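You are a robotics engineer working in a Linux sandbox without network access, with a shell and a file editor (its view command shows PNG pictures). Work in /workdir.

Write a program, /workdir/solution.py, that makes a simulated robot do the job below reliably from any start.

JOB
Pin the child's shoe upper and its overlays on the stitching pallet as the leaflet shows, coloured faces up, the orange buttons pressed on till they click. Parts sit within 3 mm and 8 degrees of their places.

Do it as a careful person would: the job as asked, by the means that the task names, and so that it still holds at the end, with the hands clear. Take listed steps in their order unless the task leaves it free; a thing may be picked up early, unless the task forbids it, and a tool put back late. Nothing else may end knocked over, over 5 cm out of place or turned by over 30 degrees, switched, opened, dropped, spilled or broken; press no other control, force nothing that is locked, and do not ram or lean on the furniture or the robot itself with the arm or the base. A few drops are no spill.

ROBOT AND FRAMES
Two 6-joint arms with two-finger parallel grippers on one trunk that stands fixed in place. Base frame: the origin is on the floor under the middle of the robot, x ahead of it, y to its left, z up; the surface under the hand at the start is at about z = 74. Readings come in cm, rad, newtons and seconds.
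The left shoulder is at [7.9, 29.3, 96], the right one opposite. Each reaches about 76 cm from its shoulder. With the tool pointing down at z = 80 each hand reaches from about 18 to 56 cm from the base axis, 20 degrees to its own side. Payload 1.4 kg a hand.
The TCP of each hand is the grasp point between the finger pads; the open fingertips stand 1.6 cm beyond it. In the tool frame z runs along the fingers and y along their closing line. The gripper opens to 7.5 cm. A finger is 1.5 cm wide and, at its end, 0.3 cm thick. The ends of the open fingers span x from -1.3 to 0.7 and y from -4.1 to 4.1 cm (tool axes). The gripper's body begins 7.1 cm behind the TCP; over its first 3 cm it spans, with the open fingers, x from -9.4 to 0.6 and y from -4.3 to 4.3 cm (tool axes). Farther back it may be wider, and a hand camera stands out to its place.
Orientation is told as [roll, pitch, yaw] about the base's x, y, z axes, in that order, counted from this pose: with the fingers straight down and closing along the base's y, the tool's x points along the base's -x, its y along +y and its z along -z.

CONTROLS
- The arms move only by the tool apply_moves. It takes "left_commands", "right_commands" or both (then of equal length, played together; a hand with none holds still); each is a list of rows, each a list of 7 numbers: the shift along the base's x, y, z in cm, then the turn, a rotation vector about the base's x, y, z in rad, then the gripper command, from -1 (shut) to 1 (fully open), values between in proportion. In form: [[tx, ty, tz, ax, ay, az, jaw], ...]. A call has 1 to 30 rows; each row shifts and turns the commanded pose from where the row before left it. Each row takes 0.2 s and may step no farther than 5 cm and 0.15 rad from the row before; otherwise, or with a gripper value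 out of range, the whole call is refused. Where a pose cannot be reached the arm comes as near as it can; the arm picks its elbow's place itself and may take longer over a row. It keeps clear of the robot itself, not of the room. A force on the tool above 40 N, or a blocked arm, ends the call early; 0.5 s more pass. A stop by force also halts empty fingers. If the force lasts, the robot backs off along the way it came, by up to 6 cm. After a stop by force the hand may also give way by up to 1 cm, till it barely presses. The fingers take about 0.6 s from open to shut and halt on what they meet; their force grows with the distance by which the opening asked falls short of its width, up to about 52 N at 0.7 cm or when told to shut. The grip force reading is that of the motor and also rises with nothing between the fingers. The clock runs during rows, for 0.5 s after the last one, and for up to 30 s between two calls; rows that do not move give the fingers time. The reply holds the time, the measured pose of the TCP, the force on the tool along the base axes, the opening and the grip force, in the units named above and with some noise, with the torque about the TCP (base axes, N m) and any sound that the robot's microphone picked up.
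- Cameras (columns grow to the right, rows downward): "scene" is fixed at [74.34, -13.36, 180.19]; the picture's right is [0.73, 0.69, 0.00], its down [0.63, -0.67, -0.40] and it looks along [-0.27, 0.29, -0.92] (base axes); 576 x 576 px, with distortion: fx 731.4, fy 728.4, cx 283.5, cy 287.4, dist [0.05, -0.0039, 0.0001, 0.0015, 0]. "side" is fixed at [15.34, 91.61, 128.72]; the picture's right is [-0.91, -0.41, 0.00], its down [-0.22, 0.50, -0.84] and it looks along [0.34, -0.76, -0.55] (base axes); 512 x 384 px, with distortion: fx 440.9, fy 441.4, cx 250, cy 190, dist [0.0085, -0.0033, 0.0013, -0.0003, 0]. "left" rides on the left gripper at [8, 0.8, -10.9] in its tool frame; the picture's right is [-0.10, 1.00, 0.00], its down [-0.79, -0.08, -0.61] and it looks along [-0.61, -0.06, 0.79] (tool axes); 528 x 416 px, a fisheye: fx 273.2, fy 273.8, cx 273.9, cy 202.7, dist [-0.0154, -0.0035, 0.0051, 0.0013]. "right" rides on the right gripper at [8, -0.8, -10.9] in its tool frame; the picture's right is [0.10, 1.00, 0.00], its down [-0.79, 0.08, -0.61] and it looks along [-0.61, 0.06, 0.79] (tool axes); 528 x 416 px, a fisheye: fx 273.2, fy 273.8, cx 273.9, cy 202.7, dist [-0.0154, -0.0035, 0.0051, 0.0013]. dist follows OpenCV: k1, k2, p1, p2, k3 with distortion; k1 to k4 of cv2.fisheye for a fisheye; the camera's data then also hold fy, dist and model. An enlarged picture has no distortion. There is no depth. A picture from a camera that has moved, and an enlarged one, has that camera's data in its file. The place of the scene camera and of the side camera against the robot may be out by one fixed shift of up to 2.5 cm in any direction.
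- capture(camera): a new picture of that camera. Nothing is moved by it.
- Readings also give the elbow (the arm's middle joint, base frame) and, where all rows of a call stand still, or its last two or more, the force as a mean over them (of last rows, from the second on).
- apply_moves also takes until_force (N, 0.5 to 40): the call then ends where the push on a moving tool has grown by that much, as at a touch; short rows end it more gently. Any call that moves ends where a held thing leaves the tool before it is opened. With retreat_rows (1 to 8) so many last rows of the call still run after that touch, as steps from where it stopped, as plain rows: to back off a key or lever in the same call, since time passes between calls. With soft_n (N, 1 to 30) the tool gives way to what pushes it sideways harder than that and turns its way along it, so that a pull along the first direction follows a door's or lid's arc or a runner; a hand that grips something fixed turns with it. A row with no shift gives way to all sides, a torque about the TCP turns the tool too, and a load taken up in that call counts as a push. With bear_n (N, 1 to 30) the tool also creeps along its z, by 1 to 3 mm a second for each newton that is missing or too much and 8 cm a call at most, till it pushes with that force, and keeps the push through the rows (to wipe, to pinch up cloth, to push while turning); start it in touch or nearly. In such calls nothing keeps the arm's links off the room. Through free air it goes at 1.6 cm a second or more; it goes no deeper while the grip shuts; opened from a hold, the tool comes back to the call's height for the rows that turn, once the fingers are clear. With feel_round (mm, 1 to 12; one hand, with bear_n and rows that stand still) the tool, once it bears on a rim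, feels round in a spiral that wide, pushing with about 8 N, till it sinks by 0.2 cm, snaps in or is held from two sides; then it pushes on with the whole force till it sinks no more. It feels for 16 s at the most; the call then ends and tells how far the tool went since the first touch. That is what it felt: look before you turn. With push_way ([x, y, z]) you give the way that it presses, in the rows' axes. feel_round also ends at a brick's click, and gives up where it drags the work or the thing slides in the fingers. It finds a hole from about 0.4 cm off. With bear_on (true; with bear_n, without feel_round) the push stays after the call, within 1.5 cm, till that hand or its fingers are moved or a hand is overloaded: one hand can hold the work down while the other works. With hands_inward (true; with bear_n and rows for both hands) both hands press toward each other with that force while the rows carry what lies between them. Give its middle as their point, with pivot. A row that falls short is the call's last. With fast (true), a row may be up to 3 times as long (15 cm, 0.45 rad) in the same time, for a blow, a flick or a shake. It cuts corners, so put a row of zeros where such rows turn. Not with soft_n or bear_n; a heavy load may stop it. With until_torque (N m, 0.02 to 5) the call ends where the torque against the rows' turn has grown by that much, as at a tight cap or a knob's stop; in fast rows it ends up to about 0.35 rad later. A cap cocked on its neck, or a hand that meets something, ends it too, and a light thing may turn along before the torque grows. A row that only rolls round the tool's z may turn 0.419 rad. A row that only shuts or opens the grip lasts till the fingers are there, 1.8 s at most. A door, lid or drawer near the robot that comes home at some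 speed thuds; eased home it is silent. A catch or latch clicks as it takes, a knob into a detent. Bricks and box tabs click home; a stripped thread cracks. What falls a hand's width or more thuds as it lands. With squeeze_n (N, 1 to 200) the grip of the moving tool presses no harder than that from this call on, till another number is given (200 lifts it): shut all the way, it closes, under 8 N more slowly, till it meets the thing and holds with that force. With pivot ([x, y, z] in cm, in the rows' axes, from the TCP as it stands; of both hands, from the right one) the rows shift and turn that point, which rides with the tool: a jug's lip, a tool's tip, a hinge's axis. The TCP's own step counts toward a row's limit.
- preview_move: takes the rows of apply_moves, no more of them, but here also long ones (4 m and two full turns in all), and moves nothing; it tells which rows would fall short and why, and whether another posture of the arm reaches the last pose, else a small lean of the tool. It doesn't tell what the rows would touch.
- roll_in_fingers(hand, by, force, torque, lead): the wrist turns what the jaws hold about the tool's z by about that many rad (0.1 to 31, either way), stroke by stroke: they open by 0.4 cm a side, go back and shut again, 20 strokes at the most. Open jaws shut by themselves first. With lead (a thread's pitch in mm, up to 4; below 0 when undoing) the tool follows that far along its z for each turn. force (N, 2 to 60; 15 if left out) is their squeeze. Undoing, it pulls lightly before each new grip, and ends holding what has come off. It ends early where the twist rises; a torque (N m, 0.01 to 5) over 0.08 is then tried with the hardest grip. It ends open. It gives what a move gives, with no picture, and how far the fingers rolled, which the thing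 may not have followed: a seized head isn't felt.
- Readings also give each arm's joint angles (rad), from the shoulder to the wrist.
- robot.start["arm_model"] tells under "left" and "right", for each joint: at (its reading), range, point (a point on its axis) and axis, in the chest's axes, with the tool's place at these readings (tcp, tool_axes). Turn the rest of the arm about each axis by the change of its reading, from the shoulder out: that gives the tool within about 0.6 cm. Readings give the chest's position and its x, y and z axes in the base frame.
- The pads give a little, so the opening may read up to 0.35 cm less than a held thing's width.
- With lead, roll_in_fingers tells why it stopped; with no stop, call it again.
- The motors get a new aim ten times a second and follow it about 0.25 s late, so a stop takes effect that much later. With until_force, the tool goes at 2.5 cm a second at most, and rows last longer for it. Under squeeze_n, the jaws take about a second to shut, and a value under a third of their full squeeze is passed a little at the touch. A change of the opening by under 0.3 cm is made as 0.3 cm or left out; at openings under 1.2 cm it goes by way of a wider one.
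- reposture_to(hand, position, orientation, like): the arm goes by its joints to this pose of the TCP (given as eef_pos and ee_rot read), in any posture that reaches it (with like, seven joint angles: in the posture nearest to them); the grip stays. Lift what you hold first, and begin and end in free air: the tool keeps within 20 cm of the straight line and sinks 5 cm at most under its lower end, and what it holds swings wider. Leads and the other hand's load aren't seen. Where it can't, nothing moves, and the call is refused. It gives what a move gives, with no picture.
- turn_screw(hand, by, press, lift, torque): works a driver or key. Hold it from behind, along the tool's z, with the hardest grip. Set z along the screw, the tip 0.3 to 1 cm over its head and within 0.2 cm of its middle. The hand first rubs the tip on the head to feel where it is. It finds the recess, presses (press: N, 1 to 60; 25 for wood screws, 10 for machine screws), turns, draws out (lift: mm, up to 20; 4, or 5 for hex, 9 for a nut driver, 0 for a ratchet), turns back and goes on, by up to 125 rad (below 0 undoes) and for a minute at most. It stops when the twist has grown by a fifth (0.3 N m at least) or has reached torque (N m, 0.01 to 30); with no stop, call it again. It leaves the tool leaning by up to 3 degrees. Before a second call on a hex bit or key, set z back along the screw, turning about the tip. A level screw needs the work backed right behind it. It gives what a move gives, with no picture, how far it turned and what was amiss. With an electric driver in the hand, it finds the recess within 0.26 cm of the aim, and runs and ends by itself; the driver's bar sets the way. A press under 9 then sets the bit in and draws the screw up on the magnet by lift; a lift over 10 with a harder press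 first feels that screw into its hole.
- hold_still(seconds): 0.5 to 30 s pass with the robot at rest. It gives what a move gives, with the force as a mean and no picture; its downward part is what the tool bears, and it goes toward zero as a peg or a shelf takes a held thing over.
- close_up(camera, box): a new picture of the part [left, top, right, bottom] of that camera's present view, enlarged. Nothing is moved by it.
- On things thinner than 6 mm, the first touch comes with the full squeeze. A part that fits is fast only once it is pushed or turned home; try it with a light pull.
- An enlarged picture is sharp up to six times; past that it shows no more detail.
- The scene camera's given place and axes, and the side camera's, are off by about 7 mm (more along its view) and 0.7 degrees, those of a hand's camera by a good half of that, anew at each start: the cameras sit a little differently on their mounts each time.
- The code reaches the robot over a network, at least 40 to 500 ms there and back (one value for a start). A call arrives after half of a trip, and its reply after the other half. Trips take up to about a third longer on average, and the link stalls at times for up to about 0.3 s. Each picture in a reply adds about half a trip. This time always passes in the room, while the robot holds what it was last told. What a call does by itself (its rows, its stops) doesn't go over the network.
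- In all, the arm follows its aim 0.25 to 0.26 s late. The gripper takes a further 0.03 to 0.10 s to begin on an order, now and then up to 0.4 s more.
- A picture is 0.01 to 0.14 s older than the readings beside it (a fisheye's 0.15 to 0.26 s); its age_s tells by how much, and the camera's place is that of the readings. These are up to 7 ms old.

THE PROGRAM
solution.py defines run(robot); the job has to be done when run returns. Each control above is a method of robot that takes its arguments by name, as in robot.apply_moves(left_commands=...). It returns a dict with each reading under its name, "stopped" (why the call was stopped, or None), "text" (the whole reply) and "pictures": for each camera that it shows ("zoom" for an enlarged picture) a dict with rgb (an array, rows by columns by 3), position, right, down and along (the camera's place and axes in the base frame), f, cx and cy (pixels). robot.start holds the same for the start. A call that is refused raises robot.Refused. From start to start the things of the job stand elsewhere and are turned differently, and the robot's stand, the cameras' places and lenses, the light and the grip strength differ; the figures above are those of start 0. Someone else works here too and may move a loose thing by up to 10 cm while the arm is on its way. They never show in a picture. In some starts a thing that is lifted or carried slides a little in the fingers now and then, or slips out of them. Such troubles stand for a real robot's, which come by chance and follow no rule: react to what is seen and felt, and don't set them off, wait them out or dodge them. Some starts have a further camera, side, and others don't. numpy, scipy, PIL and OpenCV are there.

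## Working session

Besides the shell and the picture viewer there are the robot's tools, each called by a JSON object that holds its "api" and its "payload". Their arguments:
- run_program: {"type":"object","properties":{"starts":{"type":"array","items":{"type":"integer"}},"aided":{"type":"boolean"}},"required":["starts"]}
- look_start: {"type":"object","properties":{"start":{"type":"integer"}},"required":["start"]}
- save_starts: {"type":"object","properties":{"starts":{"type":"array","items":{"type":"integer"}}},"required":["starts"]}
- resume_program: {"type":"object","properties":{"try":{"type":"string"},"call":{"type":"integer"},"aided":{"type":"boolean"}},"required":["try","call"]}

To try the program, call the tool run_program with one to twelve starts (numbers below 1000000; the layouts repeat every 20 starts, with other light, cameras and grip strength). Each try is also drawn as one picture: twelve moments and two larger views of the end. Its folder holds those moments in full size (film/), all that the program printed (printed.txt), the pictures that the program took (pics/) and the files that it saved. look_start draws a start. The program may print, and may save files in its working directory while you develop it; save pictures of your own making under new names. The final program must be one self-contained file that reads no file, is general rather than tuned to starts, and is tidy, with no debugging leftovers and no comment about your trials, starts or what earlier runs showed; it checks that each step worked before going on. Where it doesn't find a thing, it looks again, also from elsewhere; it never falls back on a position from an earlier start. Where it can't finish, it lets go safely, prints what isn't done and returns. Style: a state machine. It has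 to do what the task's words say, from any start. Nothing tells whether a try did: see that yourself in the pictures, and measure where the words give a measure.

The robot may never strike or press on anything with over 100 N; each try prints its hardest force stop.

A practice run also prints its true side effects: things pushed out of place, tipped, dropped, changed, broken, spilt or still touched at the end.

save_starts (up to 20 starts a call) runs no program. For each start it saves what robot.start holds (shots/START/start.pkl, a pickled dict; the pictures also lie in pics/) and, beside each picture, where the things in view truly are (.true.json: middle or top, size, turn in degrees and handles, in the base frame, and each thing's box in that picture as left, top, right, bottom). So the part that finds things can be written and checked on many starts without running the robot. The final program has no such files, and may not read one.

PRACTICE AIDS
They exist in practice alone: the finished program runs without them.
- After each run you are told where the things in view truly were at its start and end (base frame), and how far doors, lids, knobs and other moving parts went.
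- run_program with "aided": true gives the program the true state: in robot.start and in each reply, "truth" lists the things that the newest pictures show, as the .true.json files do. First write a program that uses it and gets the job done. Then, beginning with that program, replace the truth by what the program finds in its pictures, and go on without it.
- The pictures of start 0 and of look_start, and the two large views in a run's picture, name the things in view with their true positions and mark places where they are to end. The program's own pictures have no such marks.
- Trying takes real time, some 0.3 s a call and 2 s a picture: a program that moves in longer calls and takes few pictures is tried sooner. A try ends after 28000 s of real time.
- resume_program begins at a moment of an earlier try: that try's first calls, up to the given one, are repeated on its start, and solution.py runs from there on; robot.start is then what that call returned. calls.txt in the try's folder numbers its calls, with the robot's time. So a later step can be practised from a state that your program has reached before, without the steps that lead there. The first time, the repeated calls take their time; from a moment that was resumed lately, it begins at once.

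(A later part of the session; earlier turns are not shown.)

View /tmp/m.png

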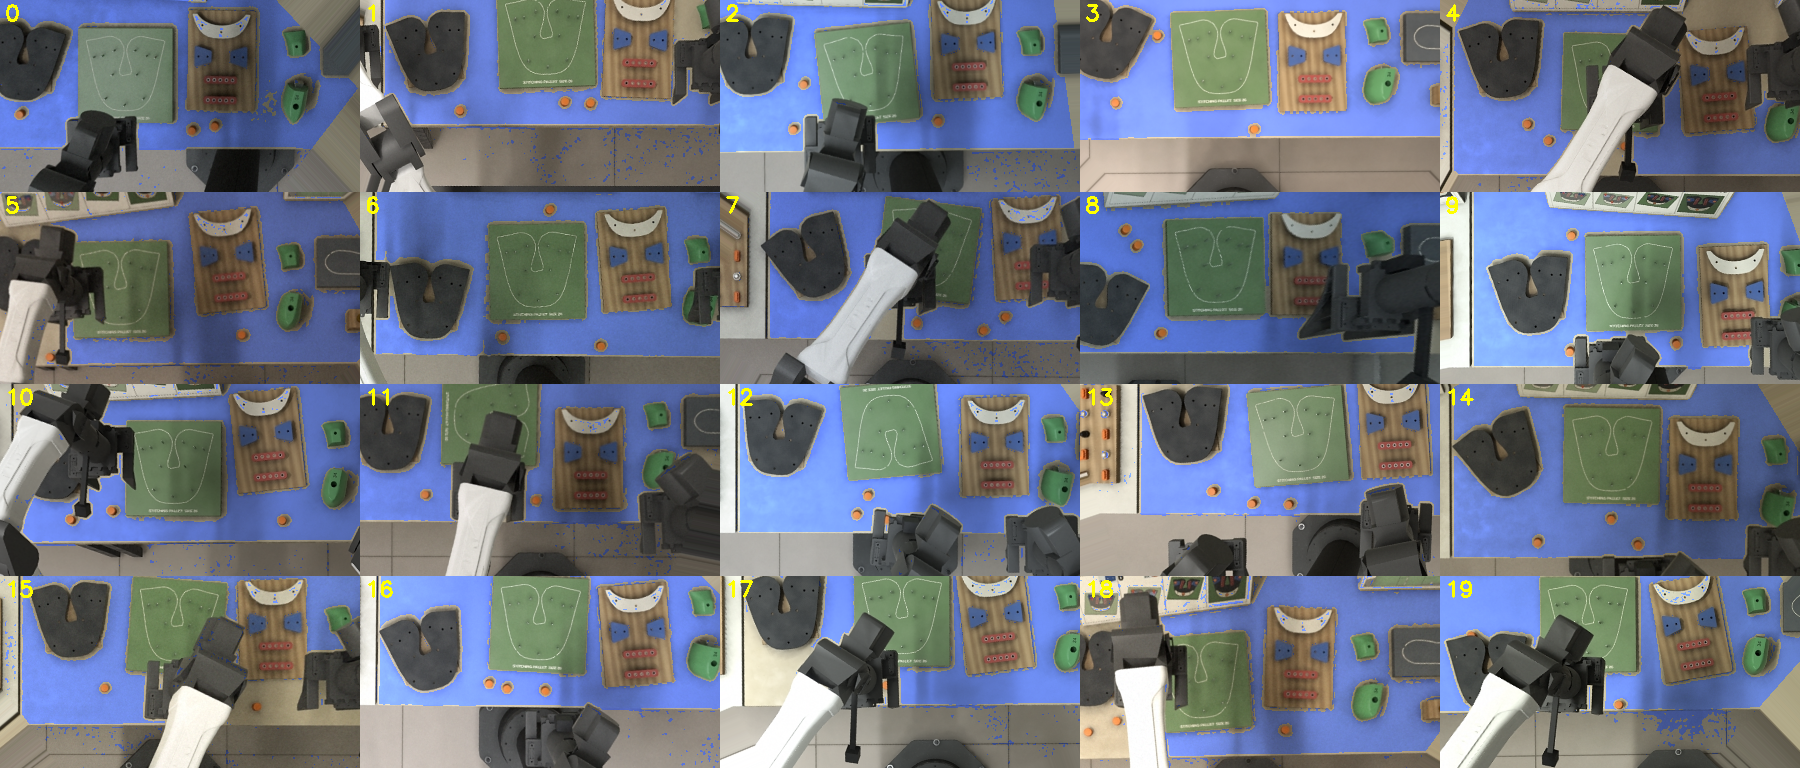

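```bash
cd /workdir && wc -l src/*.py && cat src/kin.py src/vision.py
```

```text
   32 src/dev.py
   37 src/exp_base.py
  176 src/hand.py
  250 src/job.py
  140 src/kin.py
   49 src/plan.py
   69 src/shapes.py
   33 src/shapes_old.py
  439 src/vision.py
  336 src/vision_old.py
 1561 total
import copy
import itertools
import math

import cv2
import numpy as np
from scipy.ndimage import gaussian_filter1d
from scipy.spatial.transform import Rotation

UP = np.array([0.0, 0.0, 1.0])
TOOL_DOWN = np.diag([-1.0, 1.0, -1.0])


# ---------------------------------------------------------------- rigid poses

def unit(v):
    return v / np.linalg.norm(v, axis=-1, keepdims=True)


def turn(vector):
    return cv2.Rodrigues(np.asarray(vector, float))[0]


def turn_vector(R):
    return Rotation.from_matrix(R).as_rotvec()


def pose(R=None, p=(0.0, 0.0, 0.0)):
    T = np.eye(4)
    if R is not None:
        T[:3, :3] = R
    T[:3, 3] = p
    return T


def flat_pose(x, y, z, yaw):
    return pose(turn([0, 0, yaw]), (x, y, z))


def inverse(T):
    return pose(T[:3, :3].T, -T[:3, :3].T @ T[:3, 3])


def carry(T, points):
    return np.asarray(points, float) @ T[:3, :3].T + T[:3, 3]


def shifted(T, shift):
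    return pose(p=shift) @ T


def raised(T, height):
    return shifted(T, (0.0, 0.0, height))


def turned_about(T, point, vector):
    R = turn(vector)
    return pose(R, point - R @ point) @ T


def apart(a, b):
    return np.linalg.norm((a - b)[:2, 3])


def yaw_of(T):
    return math.atan2(T[1, 0] - T[0, 1], T[0, 0] + T[1, 1])


def tilt_of(T):
    return math.acos(np.clip(T[2, 2], -1, 1))


def wrap(angle):
    return (angle + math.pi) % (2 * math.pi) - math.pi


def tool_turn(yaw, lean):
    """Tool axes with a level closing line, the fingers leaning towards the heading `yaw`."""
    return turn([0, 0, yaw]) @ turn([0, -lean, 0]) @ TOOL_DOWN


# ---------------------------------------------------------------- arm geometry

class Chain:
    """Closed-form inverse kinematics of one arm, built from the robot's own arm model."""

    def __init__(self, model, chest):
        joints = [0, 1, 3, 4, 5, 6]
        point = np.array(model["point"])[joints] + chest
        axis = np.array(model["axis"])[joints]
        self.limits = np.array(model["range"])[joints]
        home = pose(np.array(model["tool_axes"]).T, np.array(model["tcp"]) + chest)
        wrist = point[5] + axis[5] * ((point[4] - point[5]) @ axis[5])
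        self.base = np.array([point[0][0], point[0][1], point[1][2]])
        self.offset = np.linalg.norm((point[1] - point[0])[:2])
        self.upper = np.linalg.norm(point[2] - point[1])
        self.lower = np.linalg.norm(point[3] - point[2])
        self.drop = np.linalg.norm(wrist - point[3])
        self.wrist = carry(inverse(home), wrist)
        out = unit((wrist - self.base) * [1, 1, 0])
        side = np.cross(UP, out)
        self.signs = np.sign([axis[0] @ UP, axis[1] @ side, axis[2] @ side, axis[3] @ side,
                              axis[4] @ out, axis[5] @ home[:3, 2]])
        self.zero = np.array(model["at"])[joints] - self.signs * self._shape(home)[0]

    def _shape(self, T):
        x, y, z = np.moveaxis(T[..., :3, :3] @ self.wrist + T[..., :3, 3] - self.base, -1, 0)
        heading = np.arctan2(y, x)
        cos, sin = np.cos(heading)[..., None], np.sin(heading)[..., None]
        out, side, up = cos * T[..., 0, :3] + sin * T[..., 1, :3], cos * T[..., 1, :3] - sin * T[..., 0, :3], T[..., 2, :3]
        pitch = np.arctan2(-out[..., 2], -up[..., 2])
        hinge = np.cos(pitch)[..., None] * out - np.sin(pitch)[..., None] * up
        r = np.hypot(x, y) - self.offset + self.drop * np.sin(pitch)
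        h = z + self.drop * np.cos(pitch)
        span = np.hypot(r, h)
        bend = np.arccos(np.clip((span ** 2 - self.upper ** 2 - self.lower ** 2) / (2 * self.upper * self.lower), -1, 1))
        upper = -np.arctan2(h, r) - np.arctan2(self.lower * np.sin(bend), self.upper + self.lower * np.cos(bend))
        angles = [heading, upper, bend, pitch - upper - bend, np.arcsin(np.clip(side[..., 2], -1, 1)),
                  np.arctan2(hinge[..., 1], -hinge[..., 0])]
        return np.stack(angles, -1), self.upper + self.lower - span

    def solve(self, T):
        """Joint angles for a tool pose, and how many cm the arm could still stretch."""
        angles, spare = self._shape(T)
        return self.zero + self.signs * angles, spare

    def tool(self, q):
        """The tool pose at these joint angles."""
        heading, upper, bend, flex, side, roll = self.signs * (q - self.zero)
        pitch = upper + bend + flex
        r = self.offset + self.upper * math.cos(upper) + self.lower * math.cos(upper + bend) - self.drop * math.sin(pitch)
        h = -self.upper * math.sin(upper) - self.lower * math.sin(upper + bend) - self.drop * math.cos(pitch)
        swing = turn([0, 0, heading])
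        R = swing @ turn([0, pitch, 0]) @ turn([side, 0, 0]) @ TOOL_DOWN @ turn([0, 0, roll])
        return pose(R, self.base + swing @ [r, 0, h] - R @ self.wrist)

    def margin(self, T):
        """Room left to the nearest limit, in cm of stretch or tenths of a radian."""
        q, spare = self.solve(T)
        return np.minimum(spare, 10 * np.min(np.minimum(q - self.limits[:, 0], self.limits[:, 1] - q), axis=-1))


# ---------------------------------------------------------------- pictures

def logs(rgb):
    v = np.log(rgb + 6.0)
    return v[..., 1], v[..., 0] - v[..., 1], v[..., 2] - v[..., 1]


def green(rgb):
    _, r, b = logs(rgb)
    return -r - 0.5 * b


def red(rgb):
    _, r, b = logs(rgb)
    return r + 0.8 * b


def blue(rgb):
    _, r, b = logs(rgb)
    return b - r


def orange(rgb):
    _, r, b = logs(rgb)
    return 0.7 * r - b


def white(rgb):
    g, _, b = logs(rgb)
    return 0.6 * g + 1.2 * b


def dark(rgb):
    g, _, b = logs(rgb)
    return b - 0.4 * g


class View:
    """One picture with its lens model and the camera's stated place."""

    def __init__(self, picture):
        self.rgb = picture["rgb"].astype(np.float32)
        self.size = np.array(self.rgb.shape[1::-1])
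        axes = np.array([picture["right"], picture["down"], picture["along"]]).T
        self.place = pose(Rotation.from_matrix(axes).as_matrix(), picture["position"])
        self.focal = np.array([picture["f"], picture.get("fy", picture["f"])])
        self.centre = np.array([picture["cx"], picture["cy"]]) - 0.5
        self.fisheye = picture.get("model") == "fisheye"
        self.dist = np.array(picture.get("dist", np.zeros(5)), float)
        self.hidden = np.zeros(self.rgb.shape[:2], np.uint8)
        self.hidden[cv2.blur(self.rgb.max(axis=2), (3, 3)) < 3] = 1

    def project(self, points):
        """Pixels of points given in the camera's frame."""
        k = self.dist
        if self.fisheye:
            r = np.hypot(points[..., 0], points[..., 1]) + 1e-9
            t = np.arctan2(r, points[..., 2])
            s = np.minimum(t, 1.3) ** 2
            xy = points[..., :2] * (t * (1 + s * (k[0] + s * (k[1] + s * (k[2] + s * k[3])))) / r)[..., None]
        else:
            x, y = np.moveaxis(points[..., :2] / np.maximum(points[..., 2:], 0.1), -1, 0)
            s = np.minimum(x * x + y * y, 1.0)
            gain = 1 + s * (k[0] + s * (k[1] + s * k[4]))
            xy = np.stack([x * gain + 2 * k[2] * x * y + k[3] * (s + 2 * x * x),
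                           y * gain + 2 * k[3] * x * y + k[2] * (s + 2 * y * y)], -1)
        return xy * self.focal + self.centre

    def rays(self, pixels):
        """Unit directions, in the camera's frame, of pixels."""
        pixels = np.asarray(pixels, float)
        flat = (pixels - self.centre) / self.focal
        for _ in range(6):
            if self.fisheye:
                t = np.linalg.norm(flat, axis=-1, keepdims=True) + 1e-9
                rays = np.concatenate([flat * np.sin(t) / t, np.cos(t)], -1)
            else:
                rays = unit(np.concatenate([flat, np.ones_like(flat[..., :1])], -1))
            flat = flat + (pixels - self.project(rays)) / self.focal
        return rays

    def colours(self, pixels):
        return cv2.remap(self.rgb, pixels.astype(np.float32), None, cv2.INTER_LINEAR, borderMode=cv2.BORDER_REPLICATE)

    def shows(self, pixels, border=3):
        inside = np.all((pixels >= border) & (pixels <= self.size - 1 - border), axis=-1)
        at = np.clip(np.rint(pixels), 0, self.size - 1).astype(int)
        return inside & (self.hidden[at[..., 1], at[..., 0]] == 0)

    def hide(self, outline, grow):
        """Marks what lies behind a closed outline, given in the camera's frame, as not to be searched."""
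        pixels = np.rint(np.clip(self.project(outline), -4000, 4000)).astype(np.int32)
        cv2.fillPoly(self.hidden, [pixels], 1)
        cv2.polylines(self.hidden, [pixels], True, 1, 2 + int(2 * grow * self.scale(outline.mean(axis=0))))

    def hide_solid(self, corners, grow):
        """The same for a small convex body."""
        hull = cv2.convexHull(self.project(corners).astype(np.float32), returnPoints=False)
        self.hide(corners[hull[:, 0]], grow)

    def copy(self):
        twin = copy.copy(self)
        twin.hidden = self.hidden.copy()
        return twin

    def scale(self, point):
        """Pixels per cm at a point given in the camera's frame."""
        return self.focal[0] / np.linalg.norm(point)


# ---------------------------------------------------------------- marks that a model is matched by

def ring(centre, radius, count=16):
    angles = np.arange(count) * 2 * math.pi / count
    return np.asarray(centre, float) + radius * np.c_[np.cos(angles), np.sin(angles)]


def at_height(points, z):
    return np.c_[points, np.full(len(points), z)]


def spread(corners, step, closed=True):
    """Evenly spaced points along a polyline, with the normals on its right-hand side."""
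    corners = np.asarray(corners, float)
    path = np.vstack([corners, corners[:1]]) if closed else corners
    sides = np.diff(path, axis=0)
    ends = np.r_[0, np.cumsum(np.linalg.norm(sides, axis=1))]
    count = max(int(round(ends[-1] / step)), 2)
    along = (np.arange(count) + 0.5) * ends[-1] / count
    side = unit(sides[np.searchsorted(ends, along) - 1])
    points = np.stack([np.interp(along, ends, column) for column in path.T], -1)
    return points, np.c_[side[:, 1], -side[:, 0]]


def peak_offset(values, index):
    """Sub-sample place of each row's peak at `index`."""
    rows = np.arange(len(values))
    index = np.clip(index, 1, values.shape[1] - 2)
    a, b, c = values[rows, index - 1], values[rows, index], values[rows, index + 1]
    return index + np.clip(0.5 * (a - c) / np.minimum(a - 2 * b + c, -1e-6), -1, 1)


class Edge:
    """An anticlockwise outline where the colour `tone` ends; `thick` is the depth of its side wall."""

    fine = False

    def __init__(self, corners, z, thick, tone, step, contrast=0.12, sigma=0.5, closed=True):
        points, normals = spread(corners, step, closed)
        self.points, self.normals = at_height(points, z), at_height(normals, 0)
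        self.thick, self.tone, self.contrast, self.sigma = thick, tone, contrast, sigma

    def silhouette(self, eye):
        """Samples of the outline seen from `eye`: points, directions along and across it, and the top's edge."""
        facing = np.sum((eye - self.points) * self.normals, axis=1) > 0
        return self.points - np.outer(facing, UP) * self.thick, np.cross(UP, self.normals), self.normals, self.points

    def profiles(self, view, T, reach):
        """The visible samples, and the steps across them at which colours are compared."""
        points, along, across, top = self.silhouette(inverse(T)[:3, 3])
        pixels = view.project(carry(T, points))
        along, across, top = (view.project(carry(T, p)) - pixels for p in (points + 0.01 * along, points + 0.01 * across, top))
        normals = unit(along[:, ::-1] * [1, -1] + 1e-12)
        normals *= np.sign(np.sum(normals * across, axis=1, keepdims=True))
        seen = view.shows(pixels) & view.shows(pixels + 2 * normals) & view.shows(pixels - 2 * normals)
        steps = np.arange(-2 * int(reach + 4), 2 * int(reach + 4) + 1) / 2.0
        return points[seen], pixels[seen], normals[seen], -np.sum(top * normals, axis=1)[seen], steps

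    @staticmethod
    def across(view, pixels, normals, steps):
        line = pixels[:, None] + normals[:, None] * steps[None, :, None]
        side = normals[:, None, ::-1] * [1, -1]
        return sum(view.colours(line + k * side) for k in (-1, 0, 1)) / 3, view.shows(line, 1)

    def match(self, view, T, reach):
        points, pixels, normals, wall, steps = self.profiles(view, T, reach)
        if not len(points):
            return None
        rgb, seen = self.across(view, pixels, normals, steps)
        width = 2.0 if reach < 8 else 3.5
        fall = -gaussian_filter1d(self.tone(rgb), width, axis=1, order=1) * width * 2.5
        score = np.tanh(fall / (3 * self.contrast))
        if self.thick:
            shade = -gaussian_filter1d(logs(rgb)[0], width, axis=1, order=1) * width * 2.5
            inner = np.clip(np.arange(len(steps)) - np.rint(2 * wall)[:, None].astype(int), 0, len(steps) - 1)
            score += 0.4 * np.tanh(np.take_along_axis(shade, inner, 1) / 0.3) * (wall[:, None] > 3) * (score > 0.2)
        score = np.where(seen & (np.abs(steps) <= reach), score * (1 - 0.35 * (steps / reach) ** 2), -1)
        best = np.argmax(score, axis=1)
        slope = np.linalg.norm(gaussian_filter1d(rgb, 1.6, axis=1, order=1), axis=2)
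        near = np.abs(np.arange(len(steps)) - best[:, None]) <= 3
        place = peak_offset(slope, np.argmax(slope * near, axis=1))
        found = fall[np.arange(len(best)), best] > self.contrast
        return Matches(view, points, pixels + normals * (steps[0] + place / 2)[:, None], normals, found, self.sigma)


class Drum(Edge):
    """The outline of a cylinder whose top edge is rounded off."""

    def __init__(self, radius, height, rounding, tone, contrast):
        super().__init__(ring((0, 0), radius, 64), 0.0, 0.0, tone, 2 * math.pi * radius / 64, contrast)
        self.radius, self.height, self.rounding = radius, height, rounding

    def silhouette(self, eye):
        out = self.normals
        sight = eye - self.radius * out + self.rounding * UP
        facing = np.sum(sight * out, axis=1)
        bulge = unit(out * abs(sight[0, 2]) + np.outer(np.maximum(-facing, 0), UP))
        top = (self.radius - self.rounding) * out + self.rounding * (bulge - UP)
        ends = np.where(((facing > 0) == (sight[0, 2] > 0))[:, None], self.radius * out - self.height * UP, top)
        half = math.acos(min(1.0, self.radius / np.linalg.norm(eye[:2])))
        sides = np.repeat([turn([0, 0, math.atan2(eye[1], eye[0]) + a])[:, 0] for a in (-half, half)], 10, 0)
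        walls = self.radius * sides - np.outer(np.tile(np.linspace(self.rounding, self.height, 12)[1:-1], 2), UP)
        points = np.vstack([ends, walls])
        return points, np.vstack([np.cross(UP, out), np.tile(UP, (20, 1))]), np.vstack([out, sides]), points


class Rim(Edge):
    """A hole's or an eyelet's rim, which may be lighter or darker than what surrounds it."""

    fine = True

    def __init__(self, centres, radius, z, sigma=0.5):
        circle = ring((0, 0), 1.0, 12)
        self.points = at_height(np.vstack([np.add(c, radius * circle) for c in centres]), z)
        self.normals = at_height(np.tile(circle, (len(centres), 1)), 0)
        self.thick, self.sigma, self.radius = 0.0, sigma, radius

    def match(self, view, T, reach):
        points, pixels, normals, _, steps = self.profiles(view, T, reach)
        if not len(points) or view.scale(carry(T, points[0])) * self.radius < 7:
            return None
        rgb, _ = self.across(view, pixels, normals, steps)
        slope = np.linalg.norm(gaussian_filter1d(rgb, 1.6, axis=1, order=1), axis=2)
        best = np.argmax(np.sqrt(slope) * np.maximum(1 - 0.7 * (steps / reach) ** 2, 0), axis=1)
        found = slope[np.arange(len(best)), best] > 2.0
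        return Matches(view, points, pixels + normals * (steps[0] + peak_offset(slope, best) / 2)[:, None], normals, found, self.sigma)


class Line(Edge):
    """A thin white printed line."""

    def __init__(self, corners, z, step, width):
        super().__init__(corners, z, 0.0, None, step, sigma=0.4)
        self.width = width

    def match(self, view, T, reach):
        points, pixels, normals, _, steps = self.profiles(view, T, reach + 3)
        if not len(points):
            return None
        rgb, seen = self.across(view, pixels, normals, steps)
        light = rgb[..., 0] + rgb[..., 2] + 12
        half = max(1.0, 0.5 * self.width * view.scale(carry(T, points.mean(axis=0))))
        core = gaussian_filter1d(light, 1.4 * half, axis=1)
        gap = int(round(2 * half + 4))
        ridge = np.log(core / np.maximum(np.roll(core, gap, 1), np.roll(core, -gap, 1)))
        score = np.where(seen & (np.abs(steps) <= reach), np.tanh(ridge / 0.3) * (1 - 0.35 * (steps / reach) ** 2), -1)
        best = np.argmax(score, axis=1)
        near = np.abs(np.arange(len(steps)) - best[:, None]) <= 2
        place = peak_offset(core, np.argmax(core * near, axis=1))
        found = ridge[np.arange(len(best)), best] > 0.07
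        return Matches(view, points, pixels + normals * (steps[0] + place / 2)[:, None], normals, found, self.sigma)


class Tips:
    """The bright flat tips of pins."""

    fine = True

    def __init__(self, points, radius, sigma=0.25):
        self.points, self.radius, self.sigma = np.asarray(points, float), radius, sigma

    def match(self, view, T, reach):
        rows = []
        for point in self.points:
            pixel = view.project(carry(T, point))
            if not view.shows(pixel + ring((0, 0), 3, 4)).all():
                continue
            axes = view.project(carry(T, point + self.radius * np.eye(3)[:2])) - pixel
            size = np.linalg.norm(axes, 2)
            shape = axes.T @ axes + 1.2 * np.eye(2)
            half = int(2.2 * size + 3)
            grid = np.dstack(np.meshgrid(*[np.arange(-half, half + 0.1, 0.5)] * 2))
            r = np.sqrt(np.einsum("...i,ij,...j", grid, np.linalg.inv(shape), grid))
            disc, halo = np.clip(1.25 - r, 0, 0.5), np.clip(0.45 - np.abs(r - 1.6), 0, 1)
            span = half + int(reach) + 1
            patch = view.colours(pixel + np.dstack(np.meshgrid(*[np.arange(-span, span + 0.1, 0.5)] * 2)))
            light = patch.min(axis=2) + 6
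            inner, outer = (cv2.matchTemplate(light, (k / k.sum()).astype(np.float32), cv2.TM_CCORR) for k in (disc, halo))
            gain = inner - outer
            i, j = np.unravel_index(np.argmax(gain), gain.shape)
            place = np.array([peak_offset(gain[i:i + 1], np.array([j]))[0], peak_offset(gain.T[j:j + 1], np.array([i]))[0]])
            found = inner[i, j] > 1.15 * outer[i, j] and 0 < min(i, j) and max(i, j) < len(gain) - 1
            rows += [(point, pixel + (place - (len(gain) - 1) / 2) / 2, normal, found) for normal in np.eye(2)]
        return Matches(view, *map(np.array, zip(*rows)), self.sigma) if rows else None


class Matches:
    """Model points and where a picture shows them, along one direction each."""

    def __init__(self, view, points, pixels, normals, found, sigma):
        self.view, self.sigma, self.tried = view, sigma, len(points)
        self.points, self.pixels, self.normals = points[found], pixels[found], normals[found]

    def misses(self, T):
        return np.sum((self.view.project(carry(T, self.points)) - self.pixels) * self.normals, axis=1)


class Fit:
    """The pose, in a camera's frame, at which a model's marks agree best with that camera's pictures.

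    `slack` tells how far the guess may be out, in cm along and radians about the model's own axes;
    marks are looked for up to `within` cm from where the guess puts them.
    """

    def __init__(self, views, marks, guess, slack, within, pivot=(0.0, 0.0, 0.0)):
        self.guess, self.slack, self.pivot = guess, np.asarray(slack, float), np.asarray(pivot, float)
        self.change = np.zeros(6)
        self.spread = np.diag(self.slack ** 2)
        self.refine(views, marks, within)

    @property
    def pose(self):
        return self.pose_at(self.change)

    def pose_at(self, change):
        R = turn(change[3:])
        return self.guess @ pose(R, change[:3] + self.pivot - R @ self.pivot)

    def refine(self, views, marks, within):
        reaches = np.array([within * view.scale(carry(self.pose, self.pivot)) for view in views])
        while True:
            reaches = np.clip(reaches, 2.0, 60.0)
            T = self.pose
            found = [(mark, mark.match(view, T, reach), reach) for view, reach in zip(views, reaches)
                     for mark in marks if reach <= 5 or not mark.fine]
            self.matches = [(mark, m) for mark, m, _ in found if m is not None]
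            self.settle([(m, reach) for _, m, reach in found if m is not None and len(m.points)])
            if reaches.max() <= 2.0:
                return
            reaches *= 0.55

    def settle(self, groups):
        if not groups:
            return
        reach, sigma = np.repeat([(reach, m.sigma) for m, reach in groups], [len(m.points) for m, _ in groups], 0).T

        def misses(change):
            T = self.pose_at(change)
            return np.concatenate([m.misses(T) for m, _ in groups])

        miss = misses(self.change)
        J = np.stack([misses(self.change + 1e-4 * e) - miss for e in np.eye(6)], 1) / 1e-4
        for part in (1.0, 0.7, 0.5, 0.35, 0.25, 0.25):
            weight = (1 + (miss / np.maximum(part * reach, 0.8)) ** 2) ** -2 / (sigma * reach / 2) ** 2
            self.spread = np.linalg.inv(J.T @ (J * weight[:, None]) + np.diag(self.slack ** -2))
            self.change = self.change - self.spread @ (J.T @ (weight * miss) + self.change / self.slack ** 2)
            miss = misses(self.change)

    def agreeing(self, only=None):
        """How many of the visible samples agree with the pose, and how many were visible."""
        groups = [m for mark, m in self.matches if only is None or mark in only]
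        return sum(int(np.sum(np.abs(m.misses(self.pose)) < 1.3)) for m in groups), sum(m.tried for m in groups)

    def share(self, only=None):
        good, tried = self.agreeing(only)
        return good / (tried + 4)

    def doubt(self, point):
        """Standard error, in cm, of a model point's place."""
        J = np.c_[np.eye(3), np.cross(np.eye(3), np.asarray(point) - self.pivot).T]
        return math.sqrt(np.trace(J @ self.spread @ J.T))


def search(view, camera, kind, middle, span, count):
    """The likeliest level poses of a kind of thing up to `span` cm from `middle`, the best first."""
    pitch = kind.pitch
    rim = int(kind.radius / pitch) + 2
    half = np.ceil(np.broadcast_to(span, 2) / pitch).astype(int)
    x, y = np.meshgrid(*[middle[k] + pitch * np.arange(-half[k] - rim, half[k] + rim + 1) for k in (0, 1)], indexing="ij")
    local = carry(inverse(camera), np.dstack([x, y, np.full_like(x, middle[2])]))
    pixels = view.project(local)
    seen = cv2.erode(np.uint8(view.shows(pixels, 1) & (local[..., 2] > 1)), np.ones((3, 3)))
    slope = np.array(np.gradient(cv2.GaussianBlur(kind.tone(view.colours(pixels)), (0, 0), 1.2))) * 3.3
    slope = np.float32(slope * seen / np.hypot(np.hypot(*slope), 2 * kind.contrast))
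    points, normals = spread(kind.outline, kind.length / 44)
    yaws = np.linspace(0, 2 * math.pi / kind.symmetry, 1 + int(2 * math.pi / kind.symmetry * kind.radius / (1.6 * pitch)), False)
    scores = np.zeros((len(yaws), *(2 * half + 1)), np.float32)
    for score, yaw in zip(scores, yaws):
        R = turn([0, 0, yaw])[:2, :2]
        for (i, j), normal in zip(np.rint(points @ R.T / pitch).astype(int) + rim, np.float32(normals @ R.T)):
            window = slope[:, i:i + score.shape[0], j:j + score.shape[1]]
            score -= normal[0] * window[0] + normal[1] * window[1]
    best, poses = scores.max(axis=0) / len(points), []
    while len(poses) < count and best.max() > 0.2:
        i, j = np.unravel_index(np.argmax(best), best.shape)
        poses.append(flat_pose(x[i + rim, j + rim], y[i + rim, j + rim], middle[2], yaws[np.argmax(scores[:, i, j])]))
        cv2.circle(best, (int(j), int(i)), int(max(1.5, kind.radius / 3) / pitch), 0, -1)
    return poses


class BareTable:
    """A map of how much empty table top there is round each point, from a picture of the whole bench."""

    PITCH, CORNER, SHAPE = 0.25, np.array([18.0, -36.0]), (192, 360)

    def __init__(self, view, camera, height, known):
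        """`known` are points (x, y) most of which lie on the bare top."""
        grid = self.CORNER + self.PITCH * np.dstack(np.indices(self.SHAPE))
        pixels = view.project(carry(inverse(camera), np.dstack([grid, np.full(self.SHAPE, height)])))
        g, r, b = logs(cv2.GaussianBlur(view.colours(pixels), (0, 0), 1.0))
        at = self.cells(known)
        g, r, b = (c - np.median(c[at]) for c in (g, r, b))
        plain = np.hypot(*np.gradient(g)) < 0.05
        like = (np.abs(r) < 0.06) & (np.abs(b + 0.5 * r) < 0.06) & (g > -0.8) & plain & view.shows(pixels)
        labels = cv2.connectedComponents(cv2.morphologyEx(np.uint8(like), cv2.MORPH_OPEN, np.ones((3, 3))), connectivity=4)[1]
        bare = np.isin(labels, np.flatnonzero(np.bincount(labels[at]) > 4)) & like
        self.room = cv2.distanceTransform(np.pad(np.uint8(bare), 1), cv2.DIST_L2, 5)[1:-1, 1:-1] * self.PITCH

    def cells(self, points):
        index = np.clip(np.rint((points[..., :2] - self.CORNER) / self.PITCH), 0, np.array(self.SHAPE) - 1).astype(int)
        return index[..., 0], index[..., 1]

    def spots(self, kind, height):
        """Level poses at which a thing fits, each with the width of its narrowest margin."""
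        outline = at_height(spread(kind.outline, 0.6)[0], 0)
        middle = outline.mean(axis=0)
        centres = self.CORNER + self.PITCH * np.argwhere(self.room[::2, ::2] > 1.5) * 2
        spots = []
        for yaw in np.arange(0, 2 * math.pi, math.pi / 18)[:max(1, 36 // kind.symmetry)]:
            T = flat_pose(0, 0, height, yaw) @ pose(p=-middle)
            shape = carry(T, np.vstack([outline, kind.inside]))[:, :2]
            margin = np.minimum(self.room[self.cells(centres[:, None] + shape)].min(axis=1), 2.0)
            while len(margin) and margin.max() > 0.2:
                k = np.argmax(margin)
                spots.append((shifted(T, (*centres[k], 0)), margin[k]))
                margin[np.linalg.norm(centres - centres[k], axis=1) < 3.0] = 0
        return spots
```

```bash
cd /workdir && cat src/shapes.py src/hand.py
```

```text
# ---------------------------------------------------------------- the things of the job (cm)
# A thing's frame lies in its top face. The toe of the pallet, the vamp and the toe cap points along -y.

def mirrored(half):
    return np.array(half + [(-x, y) for x, y in reversed(half)])


class Kind:
    """A sort of thing: its shape, how it shows in a picture and where it can be pinched.

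    A grip is the middle between the fingers, the heading of their closing line, the width there and a cost.
    """

    def __init__(self, name, outline, thick, tone, contrast, pitch, symmetry=1, holes=(), rims=(), grips=(), edge=None):
        self.name, self.outline, self.thick, self.tone, self.contrast = name, np.array(outline), thick, tone, contrast
        self.pitch, self.symmetry, self.holes, self.grips = pitch, symmetry, np.array(holes), grips
        self.radius = np.linalg.norm(self.outline, axis=1).max()
        self.length = cv2.arcLength(np.float32(outline), True)
        grid = np.reshape(np.mgrid[-12:12:1.2, -12:12:1.2], (2, -1)).T
        self.inside = at_height([p for p in grid if cv2.pointPolygonTest(np.float32(outline), tuple(p), False) > 0], 0)
        self.edge = edge or Edge(outline, 0.0, thick, tone, self.length / 110, contrast)
        self.marks = [self.edge] + [Rim(centres, radius, 0.0) for centres, radius in rims]


PINS = np.array([(0.0, -7.19), (-4.715, -5.58), (4.715, -5.58), (-3.02, 0.345), (3.02, 0.345), (-2.595, 6.34),
                 (2.595, 6.34), (-5.48, 5.0), (5.48, 5.0), (-7.655, 4.69), (7.655, 4.69)])
PIN_HEIGHT, HOLE_RADIUS = 1.39, 0.26
TOE_HOLES, PANEL_HOLES = [(0.0, 0.0), (-4.715, 1.6), (4.715, 1.6)], [(0.0, -1.1), (0.0, 1.1)]
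EYELETS = [(x, 0.0) for x in (-3.0, -1.5, 0.0, 1.5, 3.0)]

PALLET = Kind("pallet", mirrored([(11.78, -11.78), (11.78, 11.78)]), 1.0, green, 0.08, 0.5, symmetry=4)
VAMP = Kind(
    "vamp",
    np.vstack([(-0.76, 0.0), mirrored([
        (-1.335, 0.42), (-1.515, 1.14), (-1.405, 1.85), (-1.235, 2.5), (-0.73, 4.06), (-0.44, 5.24), (-0.33, 6.11),
        (-0.37, 6.77), (-0.61, 7.585), (-0.97, 8.235), (-1.365, 8.81), (-2.59, 9.52), (-3.22, 9.71), (-3.88, 9.76),
        (-4.635, 9.68), (-7.19, 9.13), (-9.58, 8.74), (-9.75, 8.63), (-9.81, 8.4), (-8.715, 3.67), (-7.835, -0.5),
        (-7.55, -1.64), (-7.02, -3.39), (-6.6, -4.62), (-6.03, -5.81), (-5.325, -6.855), (-4.415, -7.745),
        (-3.24, -8.385), (-1.955, -8.655), (-0.62, -8.74)])]),
    0.4, dark, 0.1, 0.4, holes=PINS,
    grips=[((4.55, 0.48), -12.5, 6.82, 0.0), ((-4.56, 0.32), 12.5, 6.76, 0.0)])
TOE_CAP = Kind(
    "toe cap",
    mirrored([(0.62, -1.55), (1.95, -1.46), (3.23, -1.19), (4.4, -0.54), (5.31, 0.36), (6.01, 1.4), (6.58, 2.62),
              (7.08, 4.16), (7.05, 4.31), (6.92, 4.4), (6.05, 4.4), (5.94, 4.33), (5.62, 3.9), (5.15, 3.42),
              (4.62, 2.98), (4.04, 2.61), (3.55, 2.36), (2.9, 2.09), (2.05, 1.83), (1.3, 1.69), (0.4, 1.6)]),
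    0.2, white, 0.08, 0.25, holes=TOE_HOLES, rims=[(TOE_HOLES, HOLE_RADIUS)],
    grips=[((0.0, 0.03), 90.0, 3.17, 0.0)] + [
        ((side * x, y), 90 + side * angle, width, cost) for side in (-1, 1) for x, y, angle, width, cost in
        [(2.0, 0.2, 11.0, 3.2, 0.3), (3.8, 0.8, 23.0, 3.15, 1.0), (5.0, 1.7, 33.0, 2.65, 2.0),
         (5.75, 2.6, 43.0, 2.1, 3.0), (6.0, 3.2, 68.0, 1.9, 4.0)]])
EYESTAY = Kind(
    "eyestay",
    mirrored([(3.5, -0.9), (3.73, -0.86), (3.92, -0.73), (4.05, -0.53), (4.1, -0.3), (4.1, 0.3), (4.05, 0.53),
              (3.92, 0.73), (3.73, 0.86), (3.5, 0.9)]),
    0.2, red, 0.15, 0.2, symmetry=2, holes=EYELETS[::4], rims=[(EYELETS, 0.45)],
    grips=[((0.0, 0.0), 90.0, 1.8, 0.0), ((-1.5, 0.0), 90.0, 1.8, 1.5), ((1.5, 0.0), 90.0, 1.8, 1.5)])
PANEL = Kind(
    "side panel",
    mirrored([(1.1, -2.1), (1.27, -2.06), (1.4, -1.97), (1.49, -1.82), (2.54, 1.56), (2.55, 1.78), (2.45, 1.99),
              (2.29, 2.08), (2.15, 2.1)]),
    0.2, blue, 0.15, 0.2, holes=PANEL_HOLES, rims=[(PANEL_HOLES, HOLE_RADIUS)], grips=[((0.0, 0.0), 90.0, 4.2, 0.0)])
BUTTON = Kind("button", ring((0, 0), 1.0, 48), 1.3, orange, 0.2, 0.2, symmetry=1000, holes=[(0.0, 0.0)],
              grips=[((0.0, 0.0), angle, 2.0, 0.0) for angle in range(0, 180, 15)], edge=Drum(1.0, 1.3, 0.18, orange, 0.2))

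PRINTED_LINE = Line(VAMP.outline, 0.0, 0.4, 0.12)
PIN_TIPS = Tips(at_height(PINS, PIN_HEIGHT), 0.1)


# ---------------------------------------------------------------- one arm with its gripper and camera

OPEN = 7.5
FINGER_CORNER = np.array([0.65, 0.0, 1.6])
FINGER_FACE = pose(np.array([[0.0, 0, 1], [1, 0, 0], [0, 1, 0]]), (0.65, 0, 0))
RUN_UP = np.array([0.012, 0.032, 0.02, -0.045, 0.012, 0.014])


def finger_marks(gap):
    marks = []
    for line, step in (([(1.38, -2.7), (0.843, -1.38)], 0.1), ([(0.75, -1.1), (0.323, 1.4)], 0.1),
                       ([(0.2, 1.6), (0.08, 1.6)], 0.03)):
        line = np.array(line) + [gap / 2, 0]
        marks += [Edge(side, 0, 0, dark, step, 0.08, closed=False) for side in (line, (line * [-1, 1])[::-1])]
    return marks


def finger_slices(gap):
    """Convex slices of both fingers, as corners in the tool's frame."""
    z = np.array([1.6, 0.2, -1.2, -2.7, -4.2, -5.7, -7.2])
    outer = gap / 2 + np.interp(-z, [-1.6, 1.2, 2.7, 7.2], [0.3, 0.77, 1.38, 3.5])
    far = -0.55 - 0.9 * (1.6 - z)
    cuts = np.array([[(0.65, o, h), (0.65, gap / 2, h), (f, gap / 2, h)] for h, o, f in zip(z, outer, far)])
    return [np.vstack(cuts[k:k + 2]) * [1, side, 1] for k in range(len(z) - 1) for side in (-1, 1)]


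class Blocked(Exception):
    """A move in free air was stopped."""


class Hand:
    """Moves are given as true tool poses; the readings' tilt and the joints' friction are allowed for."""

    def __init__(self, robot, side):
        self.robot, self.side = robot, side
        self.chain = Chain(robot.start["arm_model"][side], np.array(robot.start["chest position"]))
        self.note(robot.start)
        self.aim, self.jaw, self.lead = self.read, 1.0, np.zeros(6)
        self.level = np.eye(3)
        self.mount = inverse(self.read) @ View(robot.start["pictures"][side]).place
        self.calibrated = False

    def note(self, reply):
        self.reply = reply
        self.read = pose(Rotation.from_euler("xyz", reply[self.side + "_ee_rot"]).as_matrix() @ TOOL_DOWN,
                         reply[self.side + "_eef_pos"])
        self.gap = reply[self.side + "_finger_gap"]

    @property
    def tool(self):
        return pose(self.level @ self.read[:3, :3], self.read[:3, 3])

    @property
    def camera(self):
        return self.tool @ self.mount

    def as_read(self, T):
        T = T.copy()
        T[..., :3, :3] = self.level.T @ T[..., :3, :3]
        return T

    def joints(self, T):
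        return self.chain.solve(T)[0]

    def room(self, T):
        return self.chain.margin(self.as_read(T))

    # ---- moving

    def play(self, poses, **options):
        """Takes the commanded pose through `poses`, a row each; tells whether they all ran."""
        rows = [[*map(float, b[:3, 3] - a[:3, 3]), *map(float, turn_vector(b[:3, :3] @ a[:3, :3].T)), self.jaw]
                for a, b in zip([self.aim] + poses, poses)]
        for first in range(0, len(rows), 30):
            self.note(self.robot.apply_moves(**{self.side + "_commands": rows[first:first + 30]}, **options))
            if self.reply["stopped"]:
                self.aim = self.read
                return False
        self.aim = poses[-1]
        return True

    def between(self, a, b, pace):
        """Poses from a to b that swing with the joints, at a steadily changing height."""
        qa, qb = self.joints(a), self.joints(b)
        length = np.linalg.norm(b[:3, 3] - a[:3, 3])
        for count in itertools.count(max(1, math.ceil(length / pace))):
            poses = [self.chain.tool(qa + (qb - qa) * k / count) for k in range(1, count)] + [b]
            for k, T in enumerate(poses[:-1], 1):
                T[2, 3] = a[2, 3] + (b[2, 3] - a[2, 3]) * k / count
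            steps = [inverse(p) @ q for p, q in zip([a] + poses, poses)]
            if all(np.linalg.norm(s[:3, 3]) < 4.8 and np.linalg.norm(turn_vector(s[:3, :3])) < 0.14 for s in steps):
                return poses

    def led(self, goal):
        """The joint angles to ask for so that the tool, coming down, stops at a true pose."""
        return self.joints(self.as_read(goal)) + self.lead

    def through(self, stops, pace):
        return [T for a, b in zip([self.aim] + stops, stops) for T in self.between(a, b, pace)]

    def go(self, goal, via=(), pace=3.5):
        """A move through free air. It ends with the same short run-up every time, so that each joint
        stops on the same side of its friction and of its play, and notes how far the joints then trail."""
        again = np.linalg.norm((goal - self.tool)[:3, 3]) < 1.0
        end = self.led(goal)
        run_up = [self.chain.tool(end - self.chain.signs * RUN_UP * k / 3) for k in (3, 3, 2, 1, 0, 0)]
        if not self.play(self.through([self.as_read(T) for T in via] + run_up[:1], pace) + run_up[1:]):
            raise Blocked(self.reply["stopped"])
        lag = end - self.joints(self.read)
        self.lead = (self.lead + lag) / 2 if again and np.abs(lag - self.lead).max() < 0.004 else lag

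    def sink(self, goal, pace=0.3):
        """Goes on down from where `go` ended, into touch if need be."""
        poses = self.through([self.chain.tool(self.led(goal))], pace)
        return self.play(poses + poses[-1:])

    def rise(self, height, pace=1.0):
        poses = self.through([raised(self.read, height)], pace)
        if not self.play(poses + poses[-1:]):
            raise Blocked(self.reply["stopped"])

    def travel(self, goal, height, pace=3.5):
        """Up to `height`, across, and down to the goal."""
        here = self.tool
        far = apart(goal, here) > 2 or np.linalg.norm(turn_vector(goal[:3, :3] @ here[:3, :3].T)) > 0.3
        self.go(goal, [self.eased(raised(T, height - T[2, 3]), most=0.3) for T in (here, goal) if far and T[2, 3] < height - 0.5], pace)

    def eased(self, T, point=None, most=0.08):
        """The pose, leant outwards about a point by no more than `most` radians if the arm falls short of it."""
        point = T[:3, 3] if point is None else point
        axis = unit(np.cross(point - self.chain.base, UP))
        options = [turned_about(T, point, axis * angle) for angle in np.arange(0, most + 0.001, 0.005)]
        room = self.room(np.array(options))
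        return options[np.argmax(np.minimum(room, 0.35))]

    def open_to(self, gap, squeeze=None):
        self.jaw = float(np.clip(2 * gap / OPEN - 1, -1, 1))
        self.play([self.aim], **({"squeeze_n": squeeze} if squeeze else {}))

    # ---- looking

    def masked(self, reply):
        view = View(next(iter(reply["pictures"].values())))
        view.bare = view.copy()
        for corners in finger_slices(self.gap):
            view.hide_solid(carry(inverse(self.mount), corners), 0.06 if self.calibrated else 0.5)
        return view

    def look(self):
        return self.masked(self.robot.capture(camera=self.side))

    def zoom(self, wide, points):
        """An enlarged picture of points given in the camera's frame."""
        pixels = wide.project(points)
        half = min(max(44, 0.55 * np.ptp(pixels, axis=0).max() + 10), wide.size.min() / 2)
        middle = np.clip((pixels.min(axis=0) + pixels.max(axis=0)) / 2, half, wide.size - half)
        box = [int(v) for v in (*(middle - half), *(middle + half))]
        return self.masked(self.robot.close_up(camera=self.side, box=box))

    def calibrate(self, wide):
        """Finds how the camera sits on the hand from the outline of the open fingers."""
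        marks, guess = finger_marks(self.gap), inverse(self.mount) @ FINGER_FACE
        slack = [1.0, 1.0, 1.0, 0.002, 0.002, 0.002]
        fit = max((Fit([wide.bare], marks, guess @ pose(p=shift), slack, 0.7)
                   for shift in itertools.product((-0.8, 0, 0.8), (-0.8, 0.8), (-0.8, 0.8))), key=Fit.share)
        close = self.zoom(wide, carry(fit.pose, np.vstack([m.points for m in marks])))
        fit.refine([wide.bare, close.bare], marks, 0.1)
        if fit.share() > 0.8:
            self.mount, self.calibrated = FINGER_FACE @ inverse(fit.pose), True

    def take_as_level(self, fit):
        """Corrects the readings' tilt by a thing that is known to lie level."""
        normal = (self.camera @ fit.pose)[:3, 2]
        self.level = turn(np.cross(normal, UP)) @ self.level
```

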